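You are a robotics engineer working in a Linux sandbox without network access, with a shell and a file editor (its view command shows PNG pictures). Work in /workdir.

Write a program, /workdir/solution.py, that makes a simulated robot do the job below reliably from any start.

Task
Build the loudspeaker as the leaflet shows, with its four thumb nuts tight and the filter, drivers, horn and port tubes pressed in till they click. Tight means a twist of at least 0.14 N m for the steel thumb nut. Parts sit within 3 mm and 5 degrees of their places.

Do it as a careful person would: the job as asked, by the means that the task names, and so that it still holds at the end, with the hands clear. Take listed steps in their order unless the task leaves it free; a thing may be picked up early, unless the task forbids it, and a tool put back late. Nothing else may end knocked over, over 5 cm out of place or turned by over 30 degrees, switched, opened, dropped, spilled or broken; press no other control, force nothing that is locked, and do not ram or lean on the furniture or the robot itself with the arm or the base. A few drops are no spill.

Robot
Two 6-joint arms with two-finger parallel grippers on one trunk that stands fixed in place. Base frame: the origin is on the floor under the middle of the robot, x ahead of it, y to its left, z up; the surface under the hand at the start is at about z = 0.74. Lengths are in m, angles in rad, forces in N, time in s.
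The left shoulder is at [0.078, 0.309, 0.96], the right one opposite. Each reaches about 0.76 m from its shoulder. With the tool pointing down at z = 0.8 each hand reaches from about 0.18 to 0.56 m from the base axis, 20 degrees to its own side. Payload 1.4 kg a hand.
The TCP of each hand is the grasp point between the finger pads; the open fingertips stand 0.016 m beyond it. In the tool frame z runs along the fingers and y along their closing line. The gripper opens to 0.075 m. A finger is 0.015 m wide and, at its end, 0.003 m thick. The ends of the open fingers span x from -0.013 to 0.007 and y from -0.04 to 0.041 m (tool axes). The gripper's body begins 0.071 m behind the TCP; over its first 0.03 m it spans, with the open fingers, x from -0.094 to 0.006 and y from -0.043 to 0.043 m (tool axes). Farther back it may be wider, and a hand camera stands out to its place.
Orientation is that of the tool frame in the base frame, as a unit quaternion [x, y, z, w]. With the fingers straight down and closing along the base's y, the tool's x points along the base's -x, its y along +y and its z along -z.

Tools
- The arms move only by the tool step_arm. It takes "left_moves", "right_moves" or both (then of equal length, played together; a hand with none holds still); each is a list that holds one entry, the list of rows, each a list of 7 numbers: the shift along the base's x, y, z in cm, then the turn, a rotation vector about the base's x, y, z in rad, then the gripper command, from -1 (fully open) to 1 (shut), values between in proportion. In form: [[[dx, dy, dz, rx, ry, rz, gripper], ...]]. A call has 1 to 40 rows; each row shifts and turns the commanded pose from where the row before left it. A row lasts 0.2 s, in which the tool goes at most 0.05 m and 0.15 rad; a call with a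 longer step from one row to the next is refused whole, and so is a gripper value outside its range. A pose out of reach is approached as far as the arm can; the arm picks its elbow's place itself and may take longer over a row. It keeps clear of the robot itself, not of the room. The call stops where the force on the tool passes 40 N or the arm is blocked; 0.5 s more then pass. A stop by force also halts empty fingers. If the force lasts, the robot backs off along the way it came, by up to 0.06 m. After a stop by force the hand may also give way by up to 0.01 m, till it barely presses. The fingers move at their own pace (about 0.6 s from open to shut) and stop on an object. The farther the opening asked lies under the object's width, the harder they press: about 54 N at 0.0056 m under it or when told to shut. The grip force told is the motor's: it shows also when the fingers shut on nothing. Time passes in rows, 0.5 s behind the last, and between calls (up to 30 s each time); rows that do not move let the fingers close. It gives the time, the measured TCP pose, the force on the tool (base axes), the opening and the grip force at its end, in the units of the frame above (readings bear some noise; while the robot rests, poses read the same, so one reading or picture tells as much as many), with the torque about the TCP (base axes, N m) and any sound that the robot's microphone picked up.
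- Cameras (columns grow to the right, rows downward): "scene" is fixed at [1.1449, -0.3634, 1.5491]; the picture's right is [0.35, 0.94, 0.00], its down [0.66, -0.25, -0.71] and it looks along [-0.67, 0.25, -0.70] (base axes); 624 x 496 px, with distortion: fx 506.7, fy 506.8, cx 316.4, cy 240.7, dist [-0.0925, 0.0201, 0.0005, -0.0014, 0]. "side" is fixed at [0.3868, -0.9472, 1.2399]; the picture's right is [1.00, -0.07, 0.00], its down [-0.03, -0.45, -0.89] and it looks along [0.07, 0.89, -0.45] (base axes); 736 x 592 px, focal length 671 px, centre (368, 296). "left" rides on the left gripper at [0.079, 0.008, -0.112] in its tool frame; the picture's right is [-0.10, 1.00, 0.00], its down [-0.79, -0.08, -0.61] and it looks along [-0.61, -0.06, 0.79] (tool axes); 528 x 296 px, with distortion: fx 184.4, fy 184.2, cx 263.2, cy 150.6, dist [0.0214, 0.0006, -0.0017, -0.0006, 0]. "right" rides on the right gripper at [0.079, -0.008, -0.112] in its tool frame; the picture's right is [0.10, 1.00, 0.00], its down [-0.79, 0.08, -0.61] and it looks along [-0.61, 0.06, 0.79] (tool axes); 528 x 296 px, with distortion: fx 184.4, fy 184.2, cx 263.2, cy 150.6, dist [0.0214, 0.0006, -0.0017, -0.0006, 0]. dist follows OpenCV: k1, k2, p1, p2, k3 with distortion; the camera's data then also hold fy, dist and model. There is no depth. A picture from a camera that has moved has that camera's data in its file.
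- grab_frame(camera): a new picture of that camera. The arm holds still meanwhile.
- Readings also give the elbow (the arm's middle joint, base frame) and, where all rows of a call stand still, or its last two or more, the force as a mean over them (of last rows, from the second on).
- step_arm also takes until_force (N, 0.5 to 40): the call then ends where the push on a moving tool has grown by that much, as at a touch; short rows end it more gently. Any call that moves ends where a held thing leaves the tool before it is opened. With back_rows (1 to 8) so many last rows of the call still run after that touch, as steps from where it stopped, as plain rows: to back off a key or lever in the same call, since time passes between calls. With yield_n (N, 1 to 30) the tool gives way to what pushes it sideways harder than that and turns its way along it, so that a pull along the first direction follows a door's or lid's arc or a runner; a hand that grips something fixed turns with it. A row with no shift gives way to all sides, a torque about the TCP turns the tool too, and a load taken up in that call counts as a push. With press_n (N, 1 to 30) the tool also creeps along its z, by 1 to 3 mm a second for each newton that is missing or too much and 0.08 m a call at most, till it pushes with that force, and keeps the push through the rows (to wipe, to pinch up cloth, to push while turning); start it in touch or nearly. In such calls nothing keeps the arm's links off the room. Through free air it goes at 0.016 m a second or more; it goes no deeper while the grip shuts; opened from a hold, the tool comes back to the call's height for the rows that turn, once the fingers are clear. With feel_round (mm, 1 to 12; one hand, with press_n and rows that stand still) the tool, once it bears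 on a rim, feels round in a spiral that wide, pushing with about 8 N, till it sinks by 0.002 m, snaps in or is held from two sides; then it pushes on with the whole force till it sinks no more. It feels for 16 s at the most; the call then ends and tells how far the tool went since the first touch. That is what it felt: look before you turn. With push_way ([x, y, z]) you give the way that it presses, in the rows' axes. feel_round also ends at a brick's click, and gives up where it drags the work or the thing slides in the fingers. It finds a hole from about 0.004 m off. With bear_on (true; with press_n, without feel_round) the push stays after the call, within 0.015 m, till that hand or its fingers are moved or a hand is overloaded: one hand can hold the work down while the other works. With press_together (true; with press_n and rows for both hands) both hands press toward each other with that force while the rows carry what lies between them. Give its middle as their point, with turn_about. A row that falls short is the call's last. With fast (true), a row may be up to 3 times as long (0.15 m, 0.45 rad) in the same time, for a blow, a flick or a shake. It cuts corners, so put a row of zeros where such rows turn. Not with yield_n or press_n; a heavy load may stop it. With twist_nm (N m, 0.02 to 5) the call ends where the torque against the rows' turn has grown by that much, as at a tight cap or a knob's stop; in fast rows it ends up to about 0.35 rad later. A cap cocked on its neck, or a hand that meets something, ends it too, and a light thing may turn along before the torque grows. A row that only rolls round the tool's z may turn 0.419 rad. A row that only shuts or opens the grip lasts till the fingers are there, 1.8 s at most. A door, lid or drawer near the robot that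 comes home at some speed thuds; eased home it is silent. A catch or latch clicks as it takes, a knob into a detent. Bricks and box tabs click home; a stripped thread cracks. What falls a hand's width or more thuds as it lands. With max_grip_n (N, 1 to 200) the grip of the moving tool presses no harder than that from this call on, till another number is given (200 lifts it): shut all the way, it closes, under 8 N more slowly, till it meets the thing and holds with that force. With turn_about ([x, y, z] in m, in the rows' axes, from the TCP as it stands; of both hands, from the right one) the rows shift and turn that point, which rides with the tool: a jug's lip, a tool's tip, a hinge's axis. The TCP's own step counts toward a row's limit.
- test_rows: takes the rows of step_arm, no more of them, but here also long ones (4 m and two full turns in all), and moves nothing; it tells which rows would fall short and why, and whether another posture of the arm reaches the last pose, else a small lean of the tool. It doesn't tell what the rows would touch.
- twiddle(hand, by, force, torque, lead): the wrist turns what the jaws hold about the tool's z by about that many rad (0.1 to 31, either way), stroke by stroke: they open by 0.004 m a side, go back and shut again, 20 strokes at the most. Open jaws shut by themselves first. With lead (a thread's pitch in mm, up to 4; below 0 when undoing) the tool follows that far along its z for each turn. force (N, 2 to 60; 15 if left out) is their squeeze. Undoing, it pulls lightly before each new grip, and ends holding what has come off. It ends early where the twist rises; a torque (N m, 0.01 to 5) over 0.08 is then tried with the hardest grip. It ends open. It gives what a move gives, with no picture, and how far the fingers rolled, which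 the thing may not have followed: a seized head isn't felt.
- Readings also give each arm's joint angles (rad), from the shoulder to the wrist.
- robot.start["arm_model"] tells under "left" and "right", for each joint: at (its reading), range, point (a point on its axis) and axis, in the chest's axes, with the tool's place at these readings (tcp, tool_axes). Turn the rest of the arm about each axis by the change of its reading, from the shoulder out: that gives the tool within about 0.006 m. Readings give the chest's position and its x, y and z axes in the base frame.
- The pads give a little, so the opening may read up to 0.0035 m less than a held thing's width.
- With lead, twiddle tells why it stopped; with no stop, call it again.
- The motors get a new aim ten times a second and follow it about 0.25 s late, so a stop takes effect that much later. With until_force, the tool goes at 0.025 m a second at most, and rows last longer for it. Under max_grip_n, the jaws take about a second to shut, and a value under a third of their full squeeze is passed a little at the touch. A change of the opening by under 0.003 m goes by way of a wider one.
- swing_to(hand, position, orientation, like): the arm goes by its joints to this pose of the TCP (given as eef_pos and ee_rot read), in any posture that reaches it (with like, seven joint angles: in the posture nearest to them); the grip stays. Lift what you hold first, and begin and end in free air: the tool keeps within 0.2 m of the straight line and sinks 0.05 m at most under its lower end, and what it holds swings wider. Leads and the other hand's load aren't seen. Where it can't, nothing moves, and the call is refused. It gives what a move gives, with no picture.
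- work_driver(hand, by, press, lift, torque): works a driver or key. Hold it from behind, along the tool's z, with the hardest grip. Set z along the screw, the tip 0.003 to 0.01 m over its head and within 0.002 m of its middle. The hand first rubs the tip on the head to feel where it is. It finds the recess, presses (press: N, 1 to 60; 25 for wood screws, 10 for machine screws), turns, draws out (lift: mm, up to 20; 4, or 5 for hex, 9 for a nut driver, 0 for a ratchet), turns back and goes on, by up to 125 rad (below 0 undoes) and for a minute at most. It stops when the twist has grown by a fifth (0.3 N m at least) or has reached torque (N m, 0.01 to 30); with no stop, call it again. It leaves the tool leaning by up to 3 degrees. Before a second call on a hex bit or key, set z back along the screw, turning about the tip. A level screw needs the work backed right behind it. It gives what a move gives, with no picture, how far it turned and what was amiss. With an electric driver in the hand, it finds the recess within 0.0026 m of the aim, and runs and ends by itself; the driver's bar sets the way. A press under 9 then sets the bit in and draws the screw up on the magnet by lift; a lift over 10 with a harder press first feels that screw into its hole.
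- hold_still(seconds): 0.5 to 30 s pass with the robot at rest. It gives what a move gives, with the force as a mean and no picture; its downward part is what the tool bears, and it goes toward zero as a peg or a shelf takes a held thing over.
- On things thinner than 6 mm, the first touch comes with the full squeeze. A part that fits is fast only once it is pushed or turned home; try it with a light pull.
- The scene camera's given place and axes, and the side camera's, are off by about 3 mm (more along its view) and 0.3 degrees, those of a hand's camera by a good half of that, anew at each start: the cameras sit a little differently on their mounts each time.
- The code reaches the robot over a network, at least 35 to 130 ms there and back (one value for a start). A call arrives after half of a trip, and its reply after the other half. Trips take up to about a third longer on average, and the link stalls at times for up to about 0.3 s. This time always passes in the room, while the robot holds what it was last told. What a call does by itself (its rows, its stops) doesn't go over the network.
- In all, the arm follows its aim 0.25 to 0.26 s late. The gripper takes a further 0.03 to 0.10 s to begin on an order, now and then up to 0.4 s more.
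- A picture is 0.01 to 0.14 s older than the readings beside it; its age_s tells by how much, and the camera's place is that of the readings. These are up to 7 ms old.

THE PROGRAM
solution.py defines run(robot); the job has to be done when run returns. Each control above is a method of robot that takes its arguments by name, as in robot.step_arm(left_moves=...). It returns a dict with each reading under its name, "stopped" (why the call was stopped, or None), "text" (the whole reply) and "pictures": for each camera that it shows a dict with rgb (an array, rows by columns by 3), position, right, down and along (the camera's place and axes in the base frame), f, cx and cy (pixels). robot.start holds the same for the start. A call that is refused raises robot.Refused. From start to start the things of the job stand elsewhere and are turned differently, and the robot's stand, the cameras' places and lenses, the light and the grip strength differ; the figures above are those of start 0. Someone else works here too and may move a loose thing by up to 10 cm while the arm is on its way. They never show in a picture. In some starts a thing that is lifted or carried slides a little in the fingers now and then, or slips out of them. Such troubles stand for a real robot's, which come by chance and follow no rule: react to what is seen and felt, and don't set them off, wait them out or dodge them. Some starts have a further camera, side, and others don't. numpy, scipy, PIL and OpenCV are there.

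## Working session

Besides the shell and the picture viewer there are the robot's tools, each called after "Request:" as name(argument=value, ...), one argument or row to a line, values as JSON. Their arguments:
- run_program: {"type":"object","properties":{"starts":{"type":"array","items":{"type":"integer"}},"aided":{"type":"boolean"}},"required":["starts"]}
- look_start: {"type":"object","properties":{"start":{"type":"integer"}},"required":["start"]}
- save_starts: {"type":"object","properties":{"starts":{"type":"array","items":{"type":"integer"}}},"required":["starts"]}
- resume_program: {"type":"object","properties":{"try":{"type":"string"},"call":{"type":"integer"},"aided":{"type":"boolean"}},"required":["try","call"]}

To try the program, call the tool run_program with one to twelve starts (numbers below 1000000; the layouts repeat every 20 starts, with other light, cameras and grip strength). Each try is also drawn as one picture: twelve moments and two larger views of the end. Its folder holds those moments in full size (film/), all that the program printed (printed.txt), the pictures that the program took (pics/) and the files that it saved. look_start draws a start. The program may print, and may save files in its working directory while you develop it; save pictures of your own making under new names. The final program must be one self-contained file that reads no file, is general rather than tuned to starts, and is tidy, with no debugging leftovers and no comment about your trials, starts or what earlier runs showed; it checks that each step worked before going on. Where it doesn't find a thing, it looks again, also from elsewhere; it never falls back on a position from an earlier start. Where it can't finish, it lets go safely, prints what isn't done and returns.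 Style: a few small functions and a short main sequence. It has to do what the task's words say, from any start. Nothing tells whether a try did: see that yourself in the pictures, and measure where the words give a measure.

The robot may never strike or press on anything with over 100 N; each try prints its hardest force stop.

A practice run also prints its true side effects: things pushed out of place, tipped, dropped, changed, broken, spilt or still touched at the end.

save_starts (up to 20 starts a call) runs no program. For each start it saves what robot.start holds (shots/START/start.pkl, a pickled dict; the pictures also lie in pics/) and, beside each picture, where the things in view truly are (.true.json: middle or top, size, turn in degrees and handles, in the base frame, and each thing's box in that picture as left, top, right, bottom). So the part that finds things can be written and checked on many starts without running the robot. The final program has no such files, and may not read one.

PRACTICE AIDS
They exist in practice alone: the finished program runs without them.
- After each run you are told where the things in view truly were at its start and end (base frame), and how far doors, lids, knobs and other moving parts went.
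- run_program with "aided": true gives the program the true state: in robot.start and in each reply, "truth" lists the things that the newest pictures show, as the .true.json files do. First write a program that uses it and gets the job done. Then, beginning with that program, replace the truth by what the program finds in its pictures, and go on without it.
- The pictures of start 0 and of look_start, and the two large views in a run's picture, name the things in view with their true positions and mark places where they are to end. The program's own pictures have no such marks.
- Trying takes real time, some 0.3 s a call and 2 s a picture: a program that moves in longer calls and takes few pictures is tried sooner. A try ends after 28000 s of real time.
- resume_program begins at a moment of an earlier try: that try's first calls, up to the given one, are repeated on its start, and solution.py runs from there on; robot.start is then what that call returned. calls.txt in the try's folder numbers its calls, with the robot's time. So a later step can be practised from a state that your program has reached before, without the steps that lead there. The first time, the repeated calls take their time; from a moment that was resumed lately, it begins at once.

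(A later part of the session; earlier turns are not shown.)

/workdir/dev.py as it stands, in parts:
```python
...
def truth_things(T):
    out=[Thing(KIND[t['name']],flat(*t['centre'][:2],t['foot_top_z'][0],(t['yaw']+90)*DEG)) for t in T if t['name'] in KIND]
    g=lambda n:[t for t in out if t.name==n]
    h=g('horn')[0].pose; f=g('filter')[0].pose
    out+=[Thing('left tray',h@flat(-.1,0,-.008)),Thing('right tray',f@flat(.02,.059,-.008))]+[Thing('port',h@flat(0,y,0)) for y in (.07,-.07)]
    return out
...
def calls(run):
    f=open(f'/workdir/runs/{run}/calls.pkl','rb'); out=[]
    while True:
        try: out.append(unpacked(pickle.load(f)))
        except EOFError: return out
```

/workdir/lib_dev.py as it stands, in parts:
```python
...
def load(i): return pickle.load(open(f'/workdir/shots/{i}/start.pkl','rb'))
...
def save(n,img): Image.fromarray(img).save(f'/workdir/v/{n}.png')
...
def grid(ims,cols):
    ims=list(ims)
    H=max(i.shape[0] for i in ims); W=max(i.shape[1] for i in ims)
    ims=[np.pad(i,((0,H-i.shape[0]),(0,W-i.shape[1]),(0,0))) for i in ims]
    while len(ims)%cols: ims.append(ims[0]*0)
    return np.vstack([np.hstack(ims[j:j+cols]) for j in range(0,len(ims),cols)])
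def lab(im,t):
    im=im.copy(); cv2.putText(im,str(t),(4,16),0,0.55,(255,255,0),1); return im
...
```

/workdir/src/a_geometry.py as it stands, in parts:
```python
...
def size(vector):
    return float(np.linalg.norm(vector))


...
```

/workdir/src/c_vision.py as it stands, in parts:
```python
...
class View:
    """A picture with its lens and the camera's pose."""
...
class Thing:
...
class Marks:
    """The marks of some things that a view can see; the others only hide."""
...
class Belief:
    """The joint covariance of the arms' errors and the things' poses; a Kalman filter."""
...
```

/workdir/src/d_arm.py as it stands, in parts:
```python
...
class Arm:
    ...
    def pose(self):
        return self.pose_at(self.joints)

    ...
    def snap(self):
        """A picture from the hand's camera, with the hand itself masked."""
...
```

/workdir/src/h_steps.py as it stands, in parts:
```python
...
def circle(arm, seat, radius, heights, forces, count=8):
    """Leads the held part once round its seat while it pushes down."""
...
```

View /workdir/v/a.png

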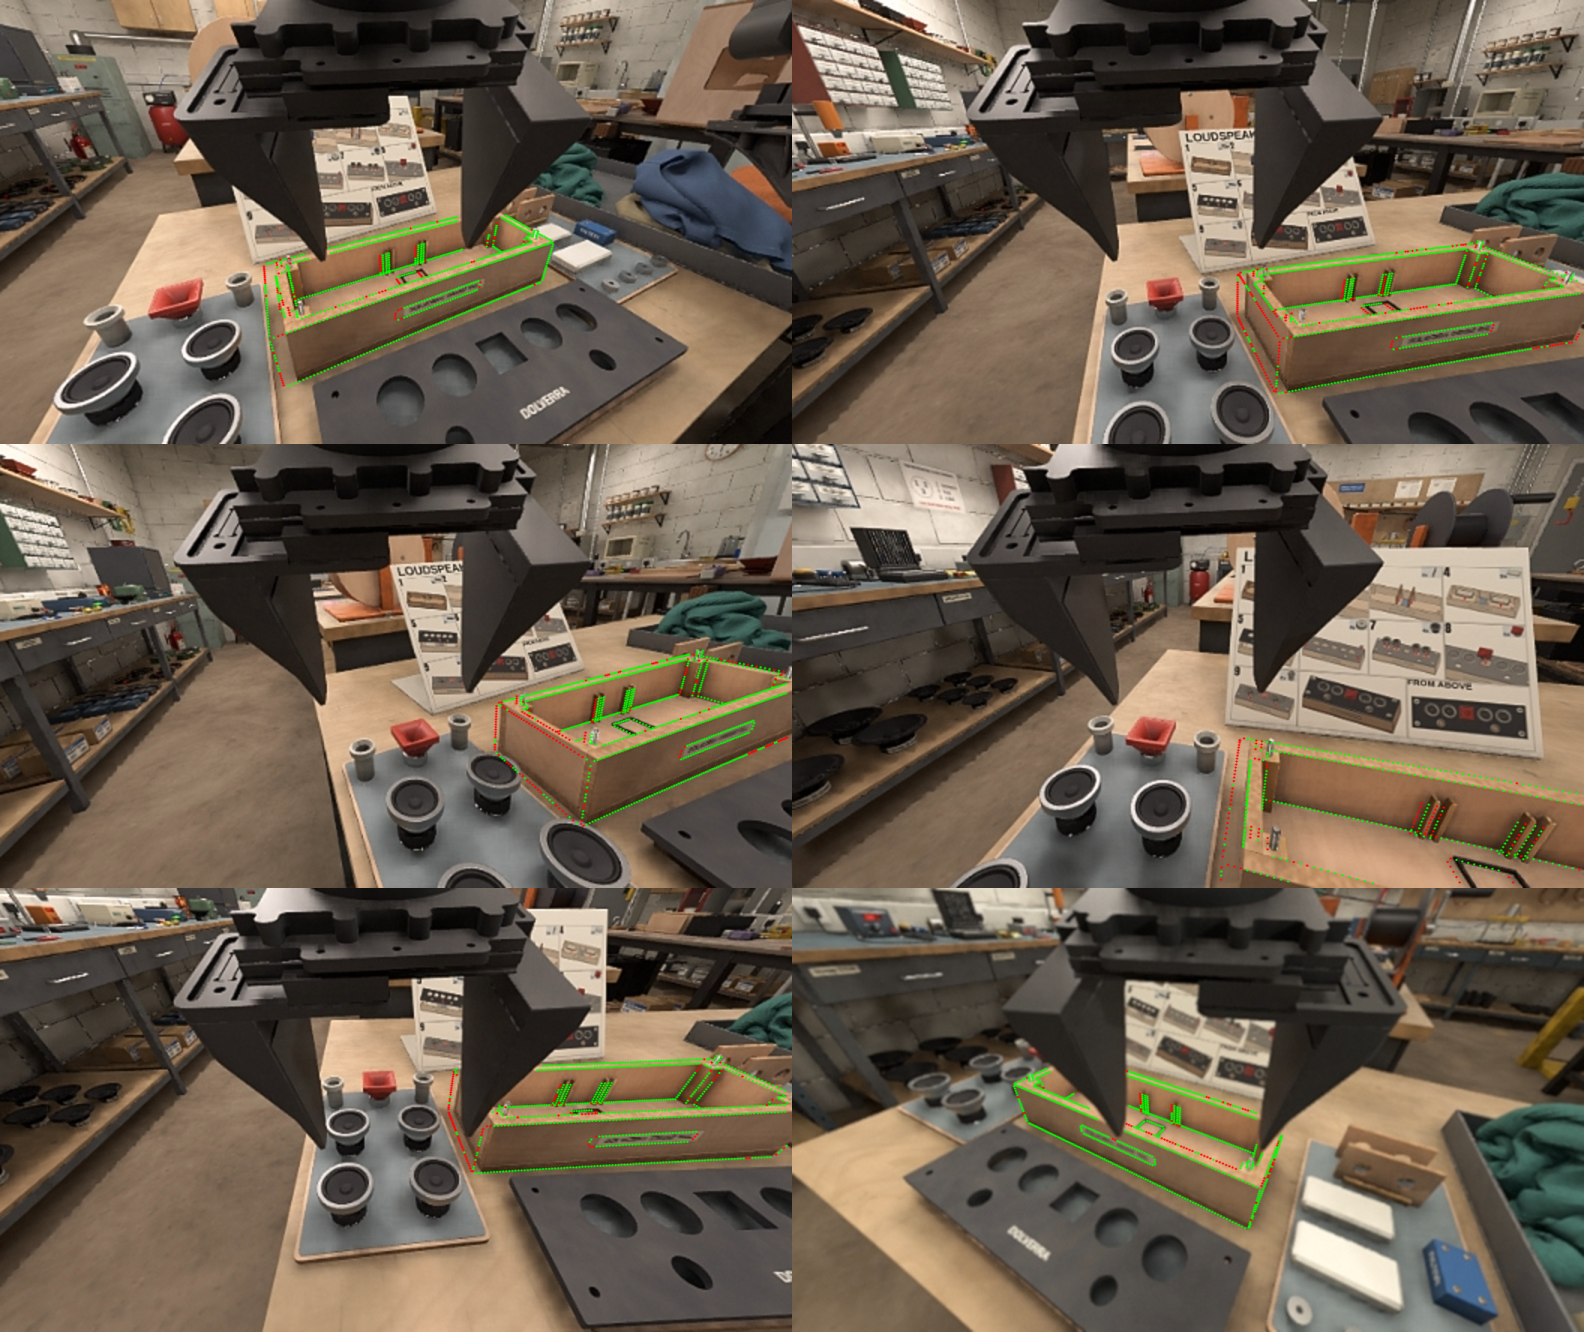

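```bash
cd /workdir; for k in filter brace pad baffle; do grep -h "DONE $k" runs/016_start*/log.txt | cut -d' ' -f3- | head -24; done; grep -h "TAKE" runs/016_start*/log.txt | awk '{print $4,$5,$7,$9}' | sort | uniq -c | sort -k2,2 -k4,4 | awk '{printf "%s:%s,%s,%s,%s  ",$1,$2,substr($3,1,1),$4,$5}'; cat mock.py
```

```text
DONE filter seen [0.2 0.2 0.4] T[0.0 0.0 0.0 0.0 0.0] clicked
DONE filter seen [-0.4 0.1 0.8] T[0.0 0.0 0.0 0.0 0.0] clicked
DONE filter seen [0.6 -0.0 0.2] T[0.0 0.0 0.0 0.0 0.0] clicked
DONE filter seen [-1.7 0.1 1.6] T[0.0 0.0 0.0 0.0 0.0] clicked
DONE filter seen [0.1 -0.0 0.3] T[0.0 0.0 0.0 1.0 0.0] clicked
DONE filter seen [-1.7 0.4 0.5] T[-3.0 0.0 0.0 0.0 5.0] 
DONE filter seen [-0.4 -0.1 0.6] T[0.0 0.0 0.0 0.0 0.0] clicked
DONE filter seen [0.1 0.3 0.7] T[0.0 0.0 0.0 -1.0 0.0] clicked
DONE filter seen [-1.1 0.1 1.5] T[0.0 0.0 0.0 -1.0 0.0] clicked
DONE filter seen [-0.5 0.0 0.9] T[0.0 0.0 0.0 -1.0 0.0] clicked
DONE filter seen [0.7 0.1 1.4] T[-1.0 -0.0 0.0 0.0 5.0] 
DONE filter seen [0.2 0.1 0.5] T[0.0 0.0 0.0 0.0 0.0] clicked
DONE brace seen [-0.0 1.4 0.1] T[0.1 0.2 0.0 0.0 0.0] 
DONE brace seen [-0.2 -1.3 0.6] T[-0.1 0.8 0.0 0.0 0.0] 
DONE brace seen [0.1 -1.1 0.7] T[0.1 0.2 0.0 0.0 0.0] 
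DONE brace seen [-0.2 -1.1 0.8] T[-0.1 0.8 0.0 0.0 0.0] 
DONE brace seen [-0.2 -1.3 1.2] T[0.1 0.2 0.0 0.0 0.0] 
DONE brace seen [0.0 -0.3 1.0] T[-0.1 0.8 0.0 0.0 0.0] 
DONE brace seen [0.0 1.9 0.7] T[0.0 -0.4 0.0 0.0 0.0] 
DONE brace seen [0.2 0.6 0.9] T[-1.0 -0.6 0.0 0.0 0.0] 
DONE brace seen [0.2 -1.0 0.8] T[0.0 0.0 0.0 0.0 0.0] 
DONE brace seen [-0.4 0.4 0.8] T[0.0 0.0 0.0 0.0 0.0] 
DONE brace seen [-0.1 0.0 0.1] T[0.0 0.0 0.0 0.0 0.0] 
DONE brace seen [0.7 0.4 0.0] T[0.0 0.0 0.0 0.0 0.0] 
DONE brace seen [-0.7 -0.9 1.8] T[0.4 0.5 0.0 0.0 0.0] 
DONE brace seen [2.5 -1.1 0.9] T[0.1 -0.2 0.0 0.0 0.0] 
DONE brace seen [-0.2 -1.2 1.1] T[-0.1 0.2 0.0 0.0 0.0] 
DONE brace seen [-0.1 -1.5 0.7] T[-1.0 0.1 0.0 0.0 0.0] 
DONE brace seen [0.4 -1.0 0.9] T[-0.1 0.9 0.0 0.0 0.0] 
DONE brace seen [0.2 0.8 0.3] T[0.1 -0.9 0.0 0.0 0.0] 
DONE brace seen [0.4 -1.3 0.8] T[-0.2 -0.1 0.0 0.0 0.0] 
DONE brace seen [0.1 -1.3 1.3] T[0.0 0.1 0.0 0.0 0.0] 
DONE brace seen [-0.0 -0.5 0.5] T[1.0 -0.1 0.0 0.0 0.0] 
DONE brace seen [-0.8 -1.9 1.5] T[0.1 0.8 0.0 0.0 0.0] 
DONE brace seen [0.1 -0.0 1.3] T[-0.1 0.2 0.0 0.0 0.0] 
DONE pad seen [-0.8 3.3 -0.2] T[-1.3 -1.8 0.0 1.0 0.0] 
DONE pad seen [-0.7 -1.0 -0.4] T[-1.1 -7.4 0.0 0.0 0.0] 
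DONE pad seen [0.5 4.7 0.1] T[3.5 1.5 0.0 -3.0 0.0] 
DONE pad seen [-1.0 0.4 -0.2] T[-0.6 -0.3 0.0 0.0 0.0] 
DONE pad seen [0.3 -0.9 -0.5] T[0.4 1.4 0.0 -1.0 0.0] 
DONE pad seen [-1.6 1.1 -0.1] T[-2.3 -0.2 0.0 0.0 0.0] 
DONE pad seen [-1.5 -0.3 -0.2] T[-2.0 1.0 0.0 1.0 0.0] 
DONE pad seen [-0.3 -0.7 -0.3] T[1.0 -1.0 0.0 0.0 0.0] 
DONE pad seen [1.4 -1.8 -0.4] T[-2.0 1.0 0.0 0.0 0.0] 
DONE pad seen [-1.2 0.5 -0.1] T[-1.0 0.0 0.0 0.0 0.0] 
DONE pad seen [-2.1 -5.8 -0.1] T[-14.9 -4.9 70.0 3.0 5.0] 
DONE pad seen [0.3 -0.3 -0.3] T[0.4 -1.4 0.0 0.0 0.0] 
DONE pad seen [0.9 -1.7 -0.3] T[1.3 -0.9 0.0 -1.0 0.0] 
DONE pad seen [0.4 -0.8 -0.3] T[-0.1 -7.1 0.0 0.0 0.0] 
DONE pad seen [1.8 -4.0 -0.3] T[2.9 -8.6 0.0 0.0 0.0] 
DONE pad seen [-0.1 0.1 -0.7] T[-0.3 -2.8 0.0 0.0 0.0] 
DONE pad seen [-1.6 -0.6 -0.1] T[0.3 1.1 0.0 0.0 0.0] 
DONE pad seen [1.5 1.6 -0.3] T[1.7 1.0 0.0 0.0 0.0] 
DONE pad seen [-20.9 -4.4 0.0] T[-5.4 1.9 0.0 -1.0 0.0] 
DONE pad seen [-0.2 -0.1 -0.2] T[-0.7 -0.5 0.0 0.0 0.0] 
DONE baffle seen [0.7 -0.2 -0.3] T[1.1 -0.9 0.0 0.0 0.0] 
DONE baffle seen [1.0 0.7 0.1] T[0.1 -1.0 0.0 0.0 0.0] 
DONE baffle seen [1.3 0.0 -1.8] T[1.0 -0.1 0.0 0.0 0.0] 
DONE baffle seen [0.6 1.7 0.3] T[1.0 0.0 0.0 0.0 0.0] 
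DONE baffle seen [0.3 1.9 -0.4] T[1.0 -1.0 0.0 0.0 0.0] 
DONE baffle seen [0.4 2.3 -0.2] T[0.9 1.1 0.0 0.0 0.0] 
DONE baffle seen [0.3 0.1 -0.5] T[0.0 -1.0 0.0 0.0 0.0] 
DONE baffle seen [0.3 0.1 -1.0] T[1.0 -0.1 0.0 0.0 0.0] 
DONE baffle seen [1.4 0.4 -0.9] T[1.0 0.0 0.0 0.0 0.0] 
DONE baffle seen [1.3 0.3 -0.9] T[0.1 -1.0 0.0 0.0 0.0] 
1:baffle,r,0.81,27  1:baffle,r,0.84,23  3:baffle,r,0.88,18  3:baffle,r,0.89,12  2:baffle,r,0.90,12  1:brace,r,0.42,27  7:brace,r,0.43,23  5:brace,r,0.44,18  1:brace,r,0.45,31  2:brace,r,0.50,18  1:brace,r,0.57,27  2:brace,r,0.57,31  1:brace,r,0.58,37  3:brace,r,0.58,27  2:brace,r,0.59,23  1:brace,r,0.64,31  1:brace,r,0.65,27  1:brace,r,0.67,23  2:filter,r,0.92,23  1:filter,r,0.93,23  1:filter,r,0.95,18  10:filter,r,0.96,18  3:nut,l,0.87,37  4:nut,l,0.88,34  1:nut,l,0.94,23  8:nut,l,0.99,12  20:nut,r,0.99,12  1:pad,r,0.50,27  1:pad,r,0.54,27  1:pad,r,0.55,43  1:pad,l,0.62,37  1:pad,r,0.64,34  1:pad,r,0.65,34  1:pad,r,0.67,34  1:pad,l,0.72,34  1:pad,l,0.78,27  2:pad,r,0.83,12  2:pad,l,0.84,27  6:pad,r,0.84,12  2:pad,l,0.85,27  3:pad,r,0.87,12  8:pad,r,0.88,12  """kinematic stand-in: follows rows exactly, blank pictures; reports least clearance along paths"""
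import sys,os
from tracing import *
from lib_dev import load,truth
class Mock:
    Refused=ValueError
    def __init__(s,k):
        s.start=load(k); s.start['truth']=truth(k); s.state={a:b for a,b in s.start.items() if a not in('pictures','truth','arm_model')}; s.state['text']=''
        s.arms={h:Arm(s,h,Belief()) for h in('left','right')}; s.worst={}
        for a in s.arms.values(): a.errors[:]=0; a.cmd=a.chain(a.joints)[0]
    def grab_frame(s,camera):
        p=dict(s.start['pictures'][camera]); p['rgb']=p['rgb']*0+100; return {'pictures':{camera:p},'text':''}
    def step_arm(s,left_moves=None,right_moves=None,**k):
        for h,m in(('left',left_moves),('right',right_moves)):
            if not m: continue
            a=s.arms[h]; me=getattr(B[0],h); assert len(m[0])<=40
            for r in m[0]:
                a.cmd=nudged(a.cmd,np.r_[np.array(r[:3])/100,r[3:6]]); a.joints,ok=a.approach(a.cmd,a.joints,.3); s.low=min(getattr(s,'low',9),a.joints[2]); s.state['clock']+=.2
                w=(1-r[6])/2*OPEN; w=max(w,KINDS[B[0].focus.name].width*MM) if w==0 else w
                if size(r[:3])>.4 or size(r[3:6])>.06:
                    g=B[0].room(me.pose_at(a.joints),w,getattr(B[0],'focus',None))
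                    if g<-.001: s.worst[B[0].robot.n+1]=min(g,s.worst.get(B[0].robot.n+1,0))
            q=a.joints-me.slack-me.strain; P=a.chain(q)[0]; s.state['clock']+=.6
            s.state[h+'_moment']=[0,0,.3 if B[0].robot.n%70>55 else 0]
            s.state.update({h+'_joint angles':np.insert(q,2,0),h+'_eef_pos':P[:3,3],h+'_ee_rot':Rotation.from_matrix(P[:3,:3]).as_quat(),h+'_gripper_width':w})
        return dict(s.state,stopped=None)
os.makedirs('/tmp/mock',exist_ok=True); os.chdir('/tmp/mock')
if os.path.exists('log.txt'): os.remove('log.txt')
Bench.look=lambda b,a,v=None:None; Bench.look_at_held=lambda *a:0; Arm.find_fingers=lambda *a:0
for k in map(int,sys.argv[1:]):
    m=Mock(k); spy,b=begin(m)
    for name,seat in LEAFLET:
        m.worst={}
        try: dev.fit_part(b,name,seat)
        except Trouble as e: print(k,name,e); traceback.print_exc(limit=-4); break
        if m.worst: print(k,name,{a:round(v*1e3) for a,v in m.worst.items()})
    print(k,'calls',spy.n,'clock',m.state['clock'],'least elbow',m.low)
```

```bash
cd /workdir; for s in 20 22 29 33 35 37; do echo "=== $s"; awk '/TAKE pad/{p=1} p{print} /DONE pad/{p=0}' runs/016_start$s/log.txt | cut -c1-170; done | grep -v "^$" | head -150
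```

```text
=== 20
#117 t=184 TAKE pad right worth 0.88 lean 12 [487.1 -368.1 748.4]
  #119 look r 0.79/429 [3.6 -3.9 1.0 0.3 -0.1 -2.1] pad 0.84/93
  #121 look r 0.75/399 [0.5 -0.9 -0.4 0.0 0.1 -0.3] cab 0.07/16 pad 0.77/94
  #124 taken [-0.6 -0.9 -0.1] w48.8 F[0.2 -0.1 -0.9] Mz-0.03 tilt 1
  #127 look r 0.84/454 [-0.8 -0.4 0.4 -0.1 -0.0 -0.0] 
  #127 held 0.80/70 [-0.6 -0.2 -0.8 0.0 -0.6 0.1] vs grasp [-0.6 -0.8 -0.6]
  #128 lined [0.2 0.3 25.8] cab [100.2 165.7 47.0] T[99.6 166.1 45.0 -87.0 1.0]
  #132 look r 0.84/542 [-0.4 -0.4 0.4 -0.1 -0.1 -0.0] pad 0.84/92
#132 t=216 TAKE pad right worth 0.55 lean 43 [396.5 -0.4 773.3]
  #134 look r 0.81/620 [-0.2 0.1 0.2 -0.1 0.1 0.1] pad 0.69/71
  #136 look r 0.79/486 [-0.2 0.3 -0.3 -0.0 0.2 -0.0] pad 0.63/54
  #138 taken [-0.1 -0.3 0.1] w48.9 F[-0.9 0.5 -1.9] Mz0.00 tilt 1
  #140 look r 0.83/475 [-0.5 0.3 -0.2 -0.0 0.1 -0.0] 
  #140 held 0.66/42 [-2.7 0.0 -2.0 -0.2 -2.0 0.2] vs grasp [-2.7 -2.0 -2.0]
  #142 look r 0.83/188 [0.2 0.0 -0.4 -0.2 -0.2 0.0] 
  #144 lined [0.8 -0.1 6.4] cab [0.8 -0.1 18.4] T[-0.4 0.2 15.0 0.0 2.0]
  #148 look r 0.82/627 [-0.5 0.2 1.0 -0.0 0.0 -0.1] pad 0.79/33
#148 t=241 DONE pad seen [-0.8 3.3 -0.2] T[-1.3 -1.8 0.0 1.0 0.0] 
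#148 t=241 TAKE pad right worth 0.84 lean 12 [563.8 -372.2 747.9]
  #151 look r 0.79/373 [2.2 -5.3 -2.7 -0.4 0.2 -2.0] pad 0.69/94
  #153 look r 0.73/380 [0.0 -1.6 -0.6 -0.3 -0.1 -0.4] pad 0.69/94
  #157 taken [-0.0 -1.2 -0.2] w49.0 F[7.8 -0.5 -1.5] Mz0.00 tilt 0
  #159 look r 0.83/448 [-0.1 -1.0 -0.7 0.1 0.1 -0.1] 
  #159 held 0.75/72 [0.2 -0.2 2.1 -0.0 1.2 -0.5] vs grasp [0.2 2.1 1.2]
  #161 look r 0.82/281 [-0.1 0.4 -0.1 -0.1 -0.0 0.1] 
  #163 lined [0.0 1.4 4.9] cab [0.0 1.4 4.9] T[-0.1 -7.3 5.0 0.0 2.0]
  #167 look r 0.80/651 [-0.2 0.0 -0.3 -0.1 0.1 0.1] pad 0.73/85
#167 t=276 DONE pad seen [-0.7 -1.0 -0.4] T[-1.1 -7.4 0.0 0.0 0.0] 
=== 22
#120 t=194 TAKE pad right worth 0.88 lean 12 [486.9 -367.8 748.4]
  #122 look r 0.79/446 [0.8 -0.8 -0.0 0.2 -0.2 -0.3] pad 0.81/91
  #124 look r 0.77/406 [0.2 -1.2 -0.3 0.0 -0.1 -0.2] pad 0.75/93
  #126 taken [0.8 -0.4 0.2] w48.9 F[0.1 0.7 -1.2] Mz0.02 tilt 0
  #129 look r 0.82/479 [-0.1 -1.0 0.1 -0.1 0.1 -0.1] 
  #129 held 0.80/70 [-0.2 -0.2 -1.2 -0.1 -0.6 0.1] vs grasp [-0.2 -1.2 -0.6]
  #130 lined [0.2 0.2 24.3] cab [96.6 164.1 45.3] T[95.7 164.8 44.0 -86.0 1.0]
  #134 look r 0.83/595 [-0.2 -0.2 0.1 -0.1 -0.0 0.1] pad 0.83/91
#134 t=223 TAKE pad right worth 0.64 lean 34 [383.6 -0.4 773.6]
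  #136 look r 0.81/651 [-0.0 -0.3 -0.6 -0.1 0.1 0.1] pad 0.66/69
  #138 look r 0.78/531 [0.4 -0.2 0.4 -0.1 0.0 -0.1] pad 0.68/61
  #140 taken [-0.4 1.1 -0.1] w48.8 F[-0.3 -0.9 -1.2] Mz0.00 tilt 2
  #142 look r 0.78/551 [-0.4 -0.2 -0.3 -0.1 0.1 0.0] 
  #142 held 0.62/44 [-2.2 -0.0 -2.2 -0.1 -1.0 0.1] vs grasp [-2.2 -2.2 -1.0]
  #144 look r 0.72/311 [0.8 -1.1 -0.4 -0.2 -0.2 0.0] 
  #146 lined [0.6 0.7 3.9] cab [0.6 0.7 9.9] T[-1.6 3.2 6.0 0.0 2.0]
  #150 look r 0.77/725 [-0.4 -0.5 0.3 0.1 0.1 -0.0] pad 0.66/40
#150 t=246 DONE pad seen [0.5 4.7 0.1] T[3.5 1.5 0.0 -3.0 0.0] 
#150 t=246 TAKE pad right worth 0.84 lean 12 [562.9 -367.9 748.2]
  #153 look r 0.81/393 [-0.2 -0.4 -1.1 -0.1 0.2 -0.3] pad 0.80/91
  #155 look r 0.80/391 [0.3 -0.7 0.3 0.1 -0.1 -0.1] pad 0.71/92
  #157 taken [0.7 0.1 0.0] w49.0 F[-3.0 0.6 -1.0] Mz0.00 tilt 1
  #159 look r 0.81/456 [-0.1 -0.8 -0.8 0.1 0.2 -0.0] 
  #159 held 0.75/72 [-0.8 -0.1 0.0 0.2 -1.2 0.0] vs grasp [-0.8 0.0 -1.2]
  #161 look r 0.79/296 [-0.2 -0.6 0.1 -0.1 -0.0 0.0] 
  #163 lined [-1.5 0.0 2.5] cab [-1.5 0.0 2.5] T[-1.6 -0.4 2.0 0.0 1.0]
  #167 look r 0.78/651 [-0.2 0.7 -0.1 0.1 0.1 0.2] pad 0.71/83
#167 t=278 DONE pad seen [-1.0 0.4 -0.2] T[-0.6 -0.3 0.0 0.0 0.0] 
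=== 29
#118 t=181 TAKE pad right worth 0.88 lean 12 [487.0 -367.8 748.4]
  #120 look r 0.77/443 [0.9 -0.7 0.1 0.2 -0.2 -0.4] pad 0.82/92
  #122 look r 0.78/402 [0.3 0.1 -0.1 0.1 0.0 0.0] pad 0.74/94
  #124 taken [0.4 0.1 -0.0] w49.0 F[5.1 -0.2 -1.5] Mz0.02 tilt 1
  #127 look r 0.80/440 [0.2 -1.6 -0.3 -0.1 0.1 -0.0] 
  #127 held 0.75/68 [-0.5 -0.5 -1.6 -0.0 -0.5 0.4] vs grasp [-0.5 -1.6 -0.5]
  #128 lined [-1.0 -0.5 24.5] cab [112.1 167.5 45.2] T[111.0 168.0 43.0 -90.0 1.0]
  #132 look r 0.80/576 [-0.4 -0.2 -0.1 -0.1 -0.1 0.1] pad 0.81/92
#132 t=209 TAKE pad left worth 0.84 lean 27 [384.5 1.2 774.0]
  #135 look l 0.82/762 [1.3 0.6 -1.0 0.1 -0.1 -0.1] pad 0.74/88
  #137 look l 0.81/639 [0.1 -0.3 0.1 0.0 -0.0 -0.0] pad 0.71/84
  #141 taken [-1.7 -0.8 -0.1] w48.9 F[-0.2 -0.7 -1.1] Mz0.01 tilt 0
  #143 look l 0.32/496 [-0.7 -1.2 -4.1 -0.4 0.2 -0.2] cab 0.36/240 baf 0.28/256
  #143 held 0.72/65 [-1.6 0.1 -0.1 -0.2 -1.7 0.3] vs grasp [-1.6 -0.1 -1.7]
  #145 look l 0.78/208 [-1.5 0.1 1.6 0.2 -0.2 -0.0] 
  #147 lined [3.0 -0.7 1.1] cab [-3.0 0.7 1.1] T[-4.0 1.0 0.0 0.0 2.0]
  #151 look l 0.69/765 [-3.1 0.9 -0.9 0.1 0.0 -0.2] pad 0.79/84
#151 t=240 DONE pad seen [1.4 -1.8 -0.4] T[-2.0 1.0 0.0 0.0 0.0] 
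#151 t=240 TAKE pad right worth 0.83 lean 12 [562.9 -367.9 748.2]
  #154 look r 0.79/383 [0.4 -1.2 -0.4 -0.0 0.0 -0.3] pad 0.81/92
  #156 look r 0.75/397 [-0.1 -0.3 0.4 0.1 0.0 0.0] pad 0.68/94
  #158 taken [-0.5 -1.1 -0.1] w48.8 F[-1.2 -0.4 -0.6] Mz-0.03 tilt 1
  #160 look r 0.72/502 [-0.4 -0.4 -0.7 0.0 -0.1 0.1] 
  #160 held 0.72/66 [-1.1 -0.3 -1.0 0.1 -1.0 0.1] vs grasp [-1.1 -1.0 -1.0]
  #162 look r 0.77/285 [0.2 -1.0 0.4 -0.2 -0.1 0.0] 
  #163 lined [-0.3 0.2 3.4] cab [-0.3 0.2 3.4] T[-1.0 -1.0 2.0 0.0 1.0]
  #167 look r 0.70/687 [-0.6 0.8 -0.5 0.2 0.0 0.1] pad 0.67/85
#167 t=270 DONE pad seen [-1.2 0.5 -0.1] T[-1.0 0.0 0.0 0.0 0.0] 
=== 33
#119 t=184 TAKE pad right worth 0.88 lean 12 [487.0 -367.6 748.3]
  #121 look r 0.78/439 [0.6 -1.7 0.8 0.3 -0.1 -0.9] pad 0.83/92
  #123 look r 0.77/400 [0.1 -1.4 -0.3 0.1 0.0 -0.4] pad 0.74/93
  #125 taken [-1.3 -0.2 0.2] w49.1 F[1.0 -0.3 -1.4] Mz-0.04 tilt 0
  #128 look r 0.83/475 [-0.6 -0.0 -0.3 -0.1 0.0 0.1] 
  #128 held 0.78/71 [-0.1 -0.2 -0.7 0.0 -0.5 0.1] vs grasp [-0.1 -0.7 -0.5]
  #130 lined [-0.7 -1.4 24.8] cab [100.7 155.7 45.4] T[99.6 156.5 44.0 -88.0 1.0]
  #134 look r 0.83/601 [0.2 -0.6 0.4 -0.1 -0.1 -0.0] pad 0.84/92
#134 t=215 TAKE pad left worth 0.84 lean 27 [382.9 -1.7 773.5]
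  #137 look l 0.84/755 [-0.6 0.2 0.1 0.2 -0.3 -0.2] pad 0.76/88
  #139 look l 0.83/638 [0.2 -0.9 -0.1 -0.1 -0.0 -0.1] pad 0.73/83
  #142 taken [-0.1 -0.2 -0.1] w49.2 F[-0.5 -0.8 0.0] Mz0.04 tilt 0
  #144 look l 0.83/491 [-1.3 -0.7 1.6 -0.2 -0.3 -0.1] 
  #144 held 0.77/66 [-1.3 0.3 -0.3 -0.0 -1.8 0.0] vs grasp [-1.3 -0.3 -1.8]
  #146 look l 0.80/222 [0.1 0.7 -0.2 0.2 0.0 0.1] 
  #148 lined [0.5 1.0 5.8] cab [-0.5 -1.0 5.8] T[-0.7 0.0 4.0 0.0 2.0]
  #152 look l 0.82/720 [-2.0 0.1 -0.4 0.1 0.1 -0.2] pad 0.77/88
#152 t=245 DONE pad seen [0.9 -1.7 -0.3] T[1.3 -0.9 0.0 -1.0 0.0] 
#152 t=245 TAKE pad right worth 0.84 lean 12 [563.2 -367.3 748.1]
  #155 look r 0.79/382 [0.4 -3.0 -2.0 -0.2 0.2 -0.8] pad 0.76/91
  #157 look r 0.76/367 [0.2 -0.3 0.0 0.1 -0.0 -0.3] pad 0.63/93
  #160 taken [0.4 0.5 -0.2] w48.9 F[-0.1 0.4 -1.4] Mz-0.03 tilt 0
  #162 look r 0.78/432 [0.0 -1.2 -0.7 0.0 0.1 0.0] 
  #162 held 0.74/74 [1.1 -0.1 2.0 -0.0 1.8 0.1] vs grasp [1.1 2.0 1.8]
  #164 look r 0.80/268 [-0.2 0.5 -0.7 -0.0 0.0 0.1] 
  #166 lined [1.4 0.0 5.2] cab [1.4 0.0 5.2] T[1.0 -8.0 6.0 -1.0 1.0]
  #170 look r 0.77/648 [0.1 -1.5 -0.2 -0.0 0.1 0.0] pad 0.74/85
#170 t=280 DONE pad seen [0.4 -0.8 -0.3] T[-0.1 -7.1 0.0 0.0 0.0] 
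=== 35
#131 t=209 TAKE pad right worth 0.88 lean 12 [487.1 -367.8 748.1]
  #133 look r 0.63/430 [0.0 -1.7 1.3 0.6 -0.0 -0.4] pad 0.79/91 nut 0.39/15
  #135 look r 0.67/386 [0.5 -1.1 -0.8 -0.3 0.2 -0.3] pad 0.69/93
  #137 taken [-0.2 0.0 0.3] w48.7 F[-6.2 0.6 -0.1] Mz-0.03 tilt 0
  #140 look r 0.82/442 [0.6 -0.9 0.3 -0.1 0.1 -0.0] 
  #140 held 0.73/69 [-1.0 -0.3 -0.9 0.0 -0.6 0.2] vs grasp [-1.0 -0.9 -0.6]
  #141 lined [0.0 -0.6 25.3] cab [129.5 162.9 45.9] T[122.6 163.2 44.0 83.0 1.0]
  #145 look r 0.82/547 [0.4 -0.8 0.5 -0.0 -0.0 -0.0] pad 0.75/92
#145 t=238 TAKE pad left worth 0.85 lean 27 [382.9 -1.6 773.0]
  #148 look l 0.73/795 [-1.4 0.3 -0.8 -0.2 -0.3 -0.2] pad 0.65/88
  #150 look l 0.67/656 [-0.3 -0.3 0.0 -0.1 -0.2 -0.1] pad 0.55/83
  #152 taken [0.6 -1.2 0.1] w49.0 F[-0.7 -0.2 -0.5] Mz0.02 tilt 0
  #154 look l 0.72/543 [-1.2 -2.0 -0.3 0.2 -0.2 -0.1] 
  #154 held 0.53/68 [0.6 0.3 -0.3 0.3 -1.2 -0.1] vs grasp [0.6 -0.3 -1.2]
  #156 look l 0.78/245 [0.2 -0.4 0.9 0.1 -0.3 0.2] 
  #158 lined [-0.3 0.7 4.5] cab [0.3 -0.7 4.5] T[1.9 -8.5 5.0 0.0 1.0]
  #162 look l 0.69/763 [-0.4 0.1 0.9 0.1 -0.2 0.0] pad 0.57/84
#162 t=268 DONE pad seen [1.8 -4.0 -0.3] T[2.9 -8.6 0.0 0.0 0.0] 
#162 t=268 TAKE pad right worth 0.50 lean 27 [562.9 -367.0 748.0]
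  #165 look r 0.70/367 [-0.2 -0.8 0.0 -0.2 -0.0 -0.1] pad 0.86/61
  #167 look r 0.69/140 [0.0 -0.2 -0.5 -0.3 -0.1 -0.0] pad 0.65/16
  #171 taken [-1.1 -0.9 -0.1] w49.0 F[2.1 1.1 -1.0] Mz0.00 tilt 0
  #173 look r 0.79/646 [-0.1 -1.2 -0.3 -0.2 -0.0 -0.0] 
  #173 held 0.72/64 [-0.7 -0.3 -0.9 0.0 -2.9 0.6] vs grasp [-0.7 -0.9 -2.9]
  #175 look r 0.77/233 [-0.3 -0.7 0.2 -0.1 -0.0 0.1] 
  #177 lined [-0.9 0.2 3.9] cab [-0.9 0.2 3.9] T[-2.2 -2.5 2.0 0.0 3.0]
  #181 look r 0.77/832 [-0.4 -0.3 0.6 -0.1 -0.0 0.1] pad 0.70/84
#181 t=307 DONE pad seen [-0.1 0.1 -0.7] T[-0.3 -2.8 0.0 0.0 0.0] 
=== 37
#112 t=183 TAKE pad right worth 0.88 lean 12 [487.0 -367.9 748.3]
  #114 look r 0.78/429 [0.6 -0.1 0.1 0.3 -0.2 -0.0] pad 0.84/92
  #116 look r 0.79/396 [-0.0 0.1 0.1 0.1 -0.0 0.1] pad 0.77/94
  #119 taken [0.6 0.5 -0.0] w48.7 F[0.5 -0.4 -0.8] Mz-0.02 tilt 0
```

```bash
cd /workdir; cat > t2.py <<'E'
from dev import *
from lib_dev import save,grid,lab
def looks(run):
    f=open(f'runs/{run}/looks.pkl','rb'); out={}
    while True:
        try: l=pickle.load(f); out[l['n']]=l
        except EOFError: return out
ims=[]
for run,ns in (('016_start20',(151,153,159,167)),('016_start35',(148,150,154,162))):
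    C=calls(run); L=looks(run)
    for n in ns:
        l=L[n]; v=View(C[n][2]['pictures'][l['side']]); v.pose=l['cam']
        P=l['tool']@l['hold'] if l['held'] else min([p for nm,p in l['things'] if nm=='pad'],key=lambda p:size(p[:3,3]-l['tool'][:3,3]))
        th=Thing('pad',P); m=Marks(v,[th]); c=m.pixels.mean(0).astype(int)
        raw=cv2.resize(v.image.astype(np.uint8),None,fx=3,fy=3,interpolation=cv2.INTER_CUBIC)
        for p in m.pixels[::2]: cv2.circle(raw,tuple(int(x) for x in ((p+.5)*3-.5)*16),12,(255,0,0),-1,cv2.LINE_AA,4)
        x0=np.clip(c[0]*3-195,0,528*3-390); y0=np.clip(c[1]*3-300,0,296*3-600)
        ims.append(lab(np.ascontiguousarray(raw[y0:y0+600,x0:x0+390][::-1,::-1]),n))
save('a',grid(ims,4))
E
python t2.py
```

```text
(no output)
```

View /workdir/v/a.png

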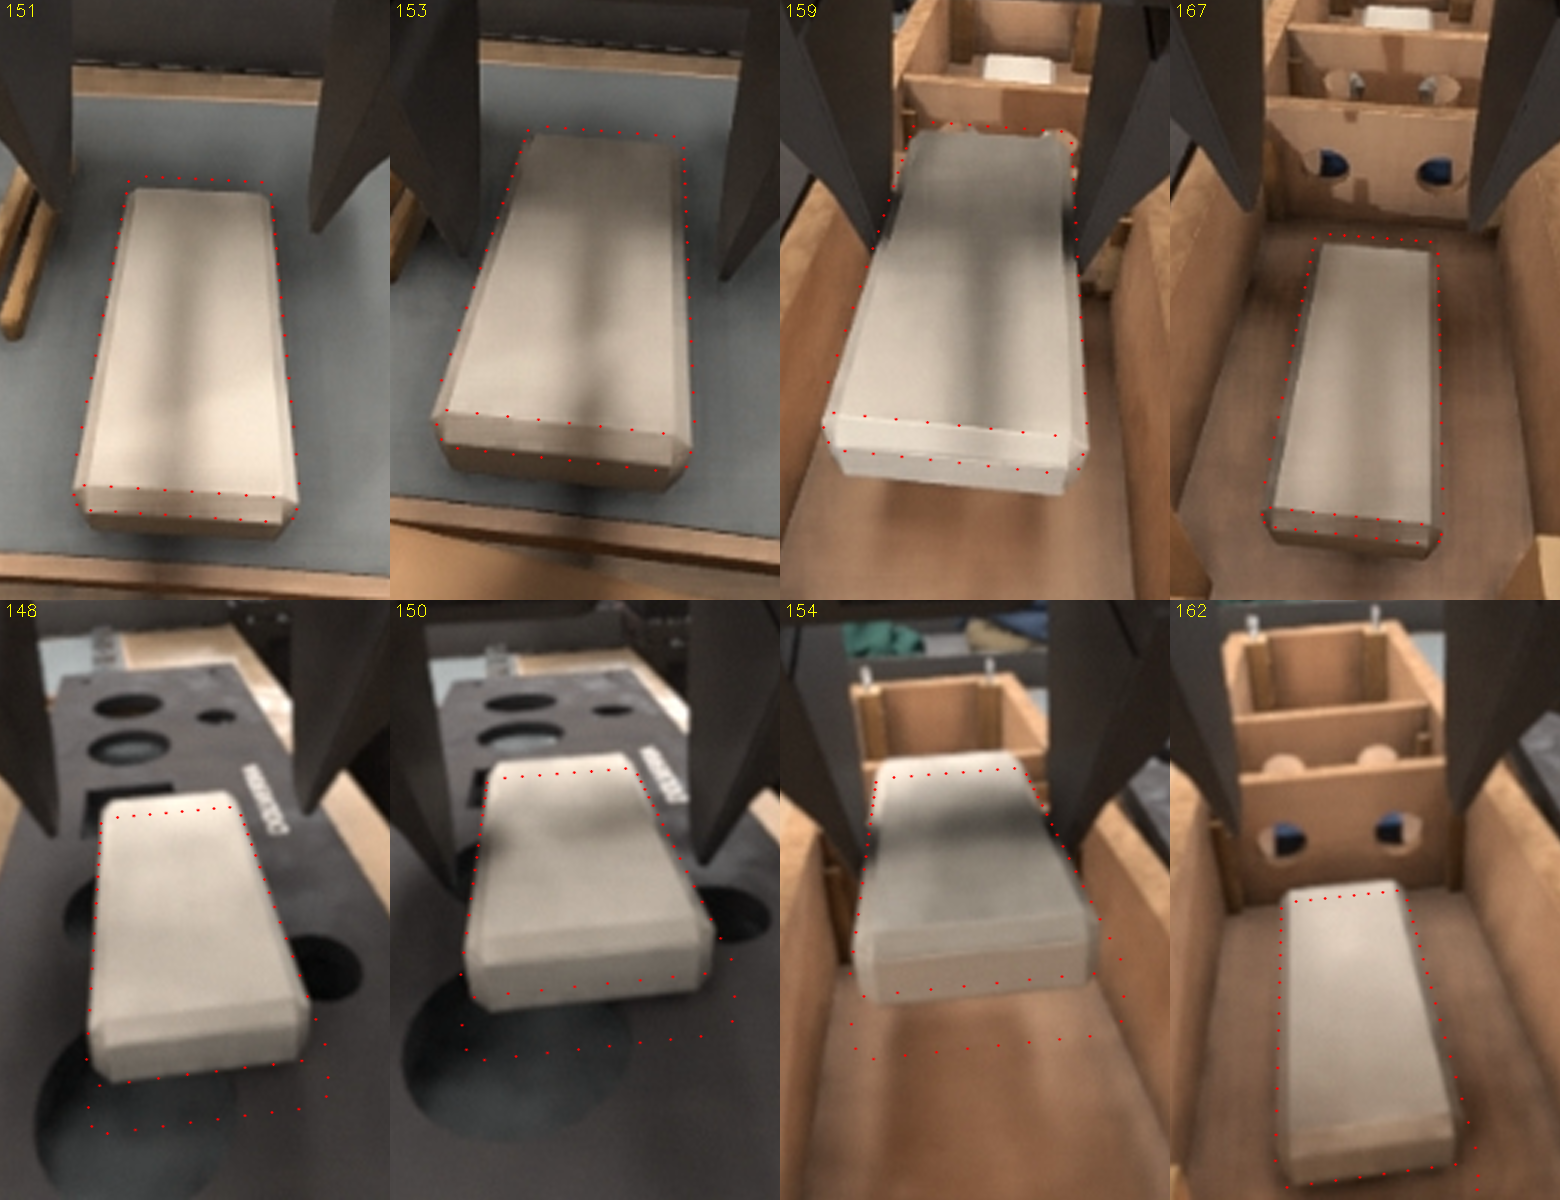

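```bash
cd /workdir; for s in 29 37; do echo "=== $s"; awk '/TAKE filter/{p=1} p{print} /DONE filter/{p=0}' runs/016_start$s/log.txt | cut -c1-170; done; cat > t2.py <<'E'
from dev import *
from lib_dev import save,grid,lab
from scipy.optimize import minimize
def looks(run):
    f=open(f'runs/{run}/looks.pkl','rb'); out={}
    while True:
        try: l=pickle.load(f); out[l['n']]=l
        except EOFError: return out
def samples(name,runs,near=.09):
    out=[]
    for run in runs:
        C=calls(run); L=looks(run); T=None
        for n,c in enumerate(C):
            T=c[2].get('truth') or T
            if n in L and not L[n]['held'] and T:
                l=L[n]; tt=[t for t in truth_things(T) if t.name==name] if any('horn' in t['name'] for t in T) and any('filter' in t['name'] for t in T) else []
                if not tt: continue
                t=min(tt,key=lambda t:size(t.pose[:3,3]-l['tool'][:3,3]))
                if size(t.pose[:3,3]-l['tool'][:3,3])<near and n<190:
                    v=View(c[2]['pictures'][l['side']]); 
                    a=Arm(type('R',(),{'start':C[0][2]}),l['side'],Belief()); a.width=l['width']; a.robot=type('R',(),{'grab_frame':staticmethod(lambda camera:c[2])}); a.mount=l['mount']; a.errors[:]=0
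                    v=a.snap(); v.pose=l['cam']; out.append((run,n,v,t.pose))
    return out
if __name__=='__main__':
    runs=[f'016_start{s}' for s in (20,22,24,26,28,29,31,33,35,37,39)]
    for name in ('pad','filter'):
        S=samples(name,runs); print(name,len(S)); pickle.dump([(r,n,(v.image.astype(np.uint8),v.focal,v.centre,v.dist,v.pose,v.clear),p) for r,n,v,p in S],open(f'/tmp/{name}.pkl','wb'))
E
python t2.py
```

```text
=== 29
#14 t=23 TAKE filter right worth 0.96 lean 18 [525.2 -469.6 748.0]
  #16 look r 0.77/567 [0.0 0.1 0.5 -0.2 -0.4 -0.2] fil 0.77/79
  #18 look r 0.74/431 [0.3 0.2 -0.3 -0.1 -0.0 -0.1] fil 0.81/79
  #22 taken [-1.6 -0.7 -0.1] w35.3 F[0.6 -0.6 -1.1] Mz-0.04 tilt 1
  #24 look r 0.76/831 [-0.4 -0.9 -0.5 -0.1 0.1 0.1] 
  #24 held 0.75/53 [-0.0 0.1 1.3 0.1 -0.9 -0.1] vs grasp [-0.0 1.3 -0.9]
  #26 look r 0.74/404 [-0.4 0.7 -0.1 0.1 0.1 0.2] 
  #28 lined [0.7 0.1 7.8] cab [0.7 0.1 7.8] T[0.0 -2.0 8.0 -1.0 1.0]
    #29 r0.5 f0.5 [-1.0 0.4 3.5] T[-2.0 0.0 4.0 0.0 1.0] w35.3 F[0.4 0.9 2.0] Mz-0.04
    #30 r0.5 f0.5 [-0.9 0.6 3.2] T[-3.0 0.0 4.0 0.0 1.0] w35.3 F[-9.7 -4.5 0.5] Mz0.01
    #31 r2.0 f1.5 [-1.4 1.0 3.0] T[-3.0 0.0 4.0 0.0 2.0] w35.3 F[-6.5 -2.9 -0.2] Mz-0.05
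    #32 r2.7 f1.5 [-1.4 0.5 3.1] T[-3.0 0.0 4.0 0.0 1.0] w35.3 F[-4.7 -2.3 -0.1] Mz0.03
    #33 r3.6 f1.5 [-1.4 0.5 2.9] T[-3.0 0.0 3.0 0.0 2.0] w35.3 F[-5.9 -3.2 0.7] Mz0.07
    #34 r0.7 f4.0 [-1.6 0.3 2.6] T[-3.0 0.0 4.0 0.0 1.0] w35.3 F[-1.3 0.3 3.2] Mz0.02
    #35 r0.7 f8.0 [-2.1 0.5 1.7] T[-3.0 0.0 4.0 0.0 1.0] w35.3 F[-4.5 -3.0 5.8] Mz-0.03
    #36 r0.7 f12.0 [-2.8 0.4 0.6] T[-3.0 0.0 4.0 0.0 1.0] w35.3 F[-2.6 -0.4 12.1] Mz-0.04
    #37 r0.7 f16.0 [-2.9 0.5 -0.2] T[-3.0 0.0 3.0 0.0 1.0] w35.3 F[5.8 3.8 15.1] Mz-0.08
    #38 r0.7 f21.0 [-4.6 1.4 -1.5] T[-3.0 0.0 4.0 0.0 1.0] w35.3 F[2.0 1.2 19.6] Mz-0.06
    #39 r0.7 f27.0 [-6.5 -0.6 -6.0] T[-3.0 0.0 1.0 0.0 4.0] w35.3 F[3.6 2.3 24.4] Mz-0.12
    #40 r0.0 f0.0 [0.0 2.0 3.7] T[-1.0 0.0 3.0 0.0 4.0] w35.2 F[-6.4 -4.5 -2.3] Mz0.09
  #43 look r 0.75/892 [-0.3 -0.2 0.6 -0.1 -0.0 -0.0] fil 0.84/58
#43 t=66 DONE filter seen [-1.7 0.4 0.5] T[-3.0 0.0 0.0 0.0 5.0] 
=== 37
#14 t=25 TAKE filter right worth 0.96 lean 18 [525.1 -469.5 748.0]
  #16 look r 0.79/557 [-0.5 0.3 -0.1 -0.1 -0.3 -0.1] fil 0.86/77
  #18 look r 0.75/424 [0.2 -0.1 -0.0 -0.1 -0.0 -0.1] fil 0.82/77
  #20 taken [-0.4 -0.1 -0.3] w35.5 F[-0.7 0.7 -1.6] Mz-0.03 tilt 1
  #22 look r 0.77/780 [-0.2 -0.5 0.4 -0.1 0.0 0.0] 
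  #22 held 0.80/54 [-0.3 0.1 0.6 0.3 -0.7 0.2] vs grasp [-0.3 0.6 -0.7]
  #24 look r 0.77/337 [-0.1 0.4 -0.5 0.0 0.1 0.0] 
  #25 lined [-0.1 -0.8 8.3] cab [-0.1 -0.8 8.3] T[-1.0 -1.0 9.0 -1.0 1.0]
    #26 r0.5 f0.5 [-0.2 0.1 3.0] T[-1.0 -0.0 4.0 0.0 1.0] w35.5 F[-5.6 -3.0 -0.1] Mz0.05
    #27 r0.7 f4.0 [-0.3 0.6 2.2] T[-1.0 -0.0 4.0 0.0 1.0] w35.5 F[1.5 0.9 4.1] Mz-0.03
    #28 r0.7 f8.0 [-0.7 0.2 1.1] T[-1.0 -0.0 4.0 0.0 1.0] w35.5 F[2.2 0.8 8.0] Mz-0.06
    #29 r0.7 f12.0 [-1.4 -0.0 0.8] T[-1.0 -0.0 4.0 0.0 1.0] w35.5 F[0.7 0.2 11.8] Mz-0.01
    #30 r0.7 f16.0 [-1.8 -0.3 -0.2] T[-1.0 -0.0 4.0 0.0 1.0] w35.5 F[2.3 2.3 16.6] Mz0.01
    #31 r0.7 f21.0 [-1.8 -1.1 -3.8] T[-1.0 -0.0 0.0 0.0 5.0] w35.5 F[-4.1 -2.3 18.7] Mz0.01
    #32 r0.7 f27.0 [-4.4 -1.3 -6.8] T[-1.0 -0.0 0.0 0.0 5.0] w35.1 F[-0.7 -0.8 25.3] Mz0.04
    #33 r0.0 f0.0 [0.6 1.2 0.1] T[-1.0 -0.0 0.0 0.0 5.0] w35.1 F[-5.4 -2.8 -1.2] Mz0.01
  #36 look r 0.77/838 [-0.1 0.4 -0.0 -0.0 -0.1 -0.0] fil 0.84/59
#36 t=58 DONE filter seen [0.7 0.1 1.4] T[-1.0 -0.0 0.0 0.0 5.0] 
pad 78
filter 26
```

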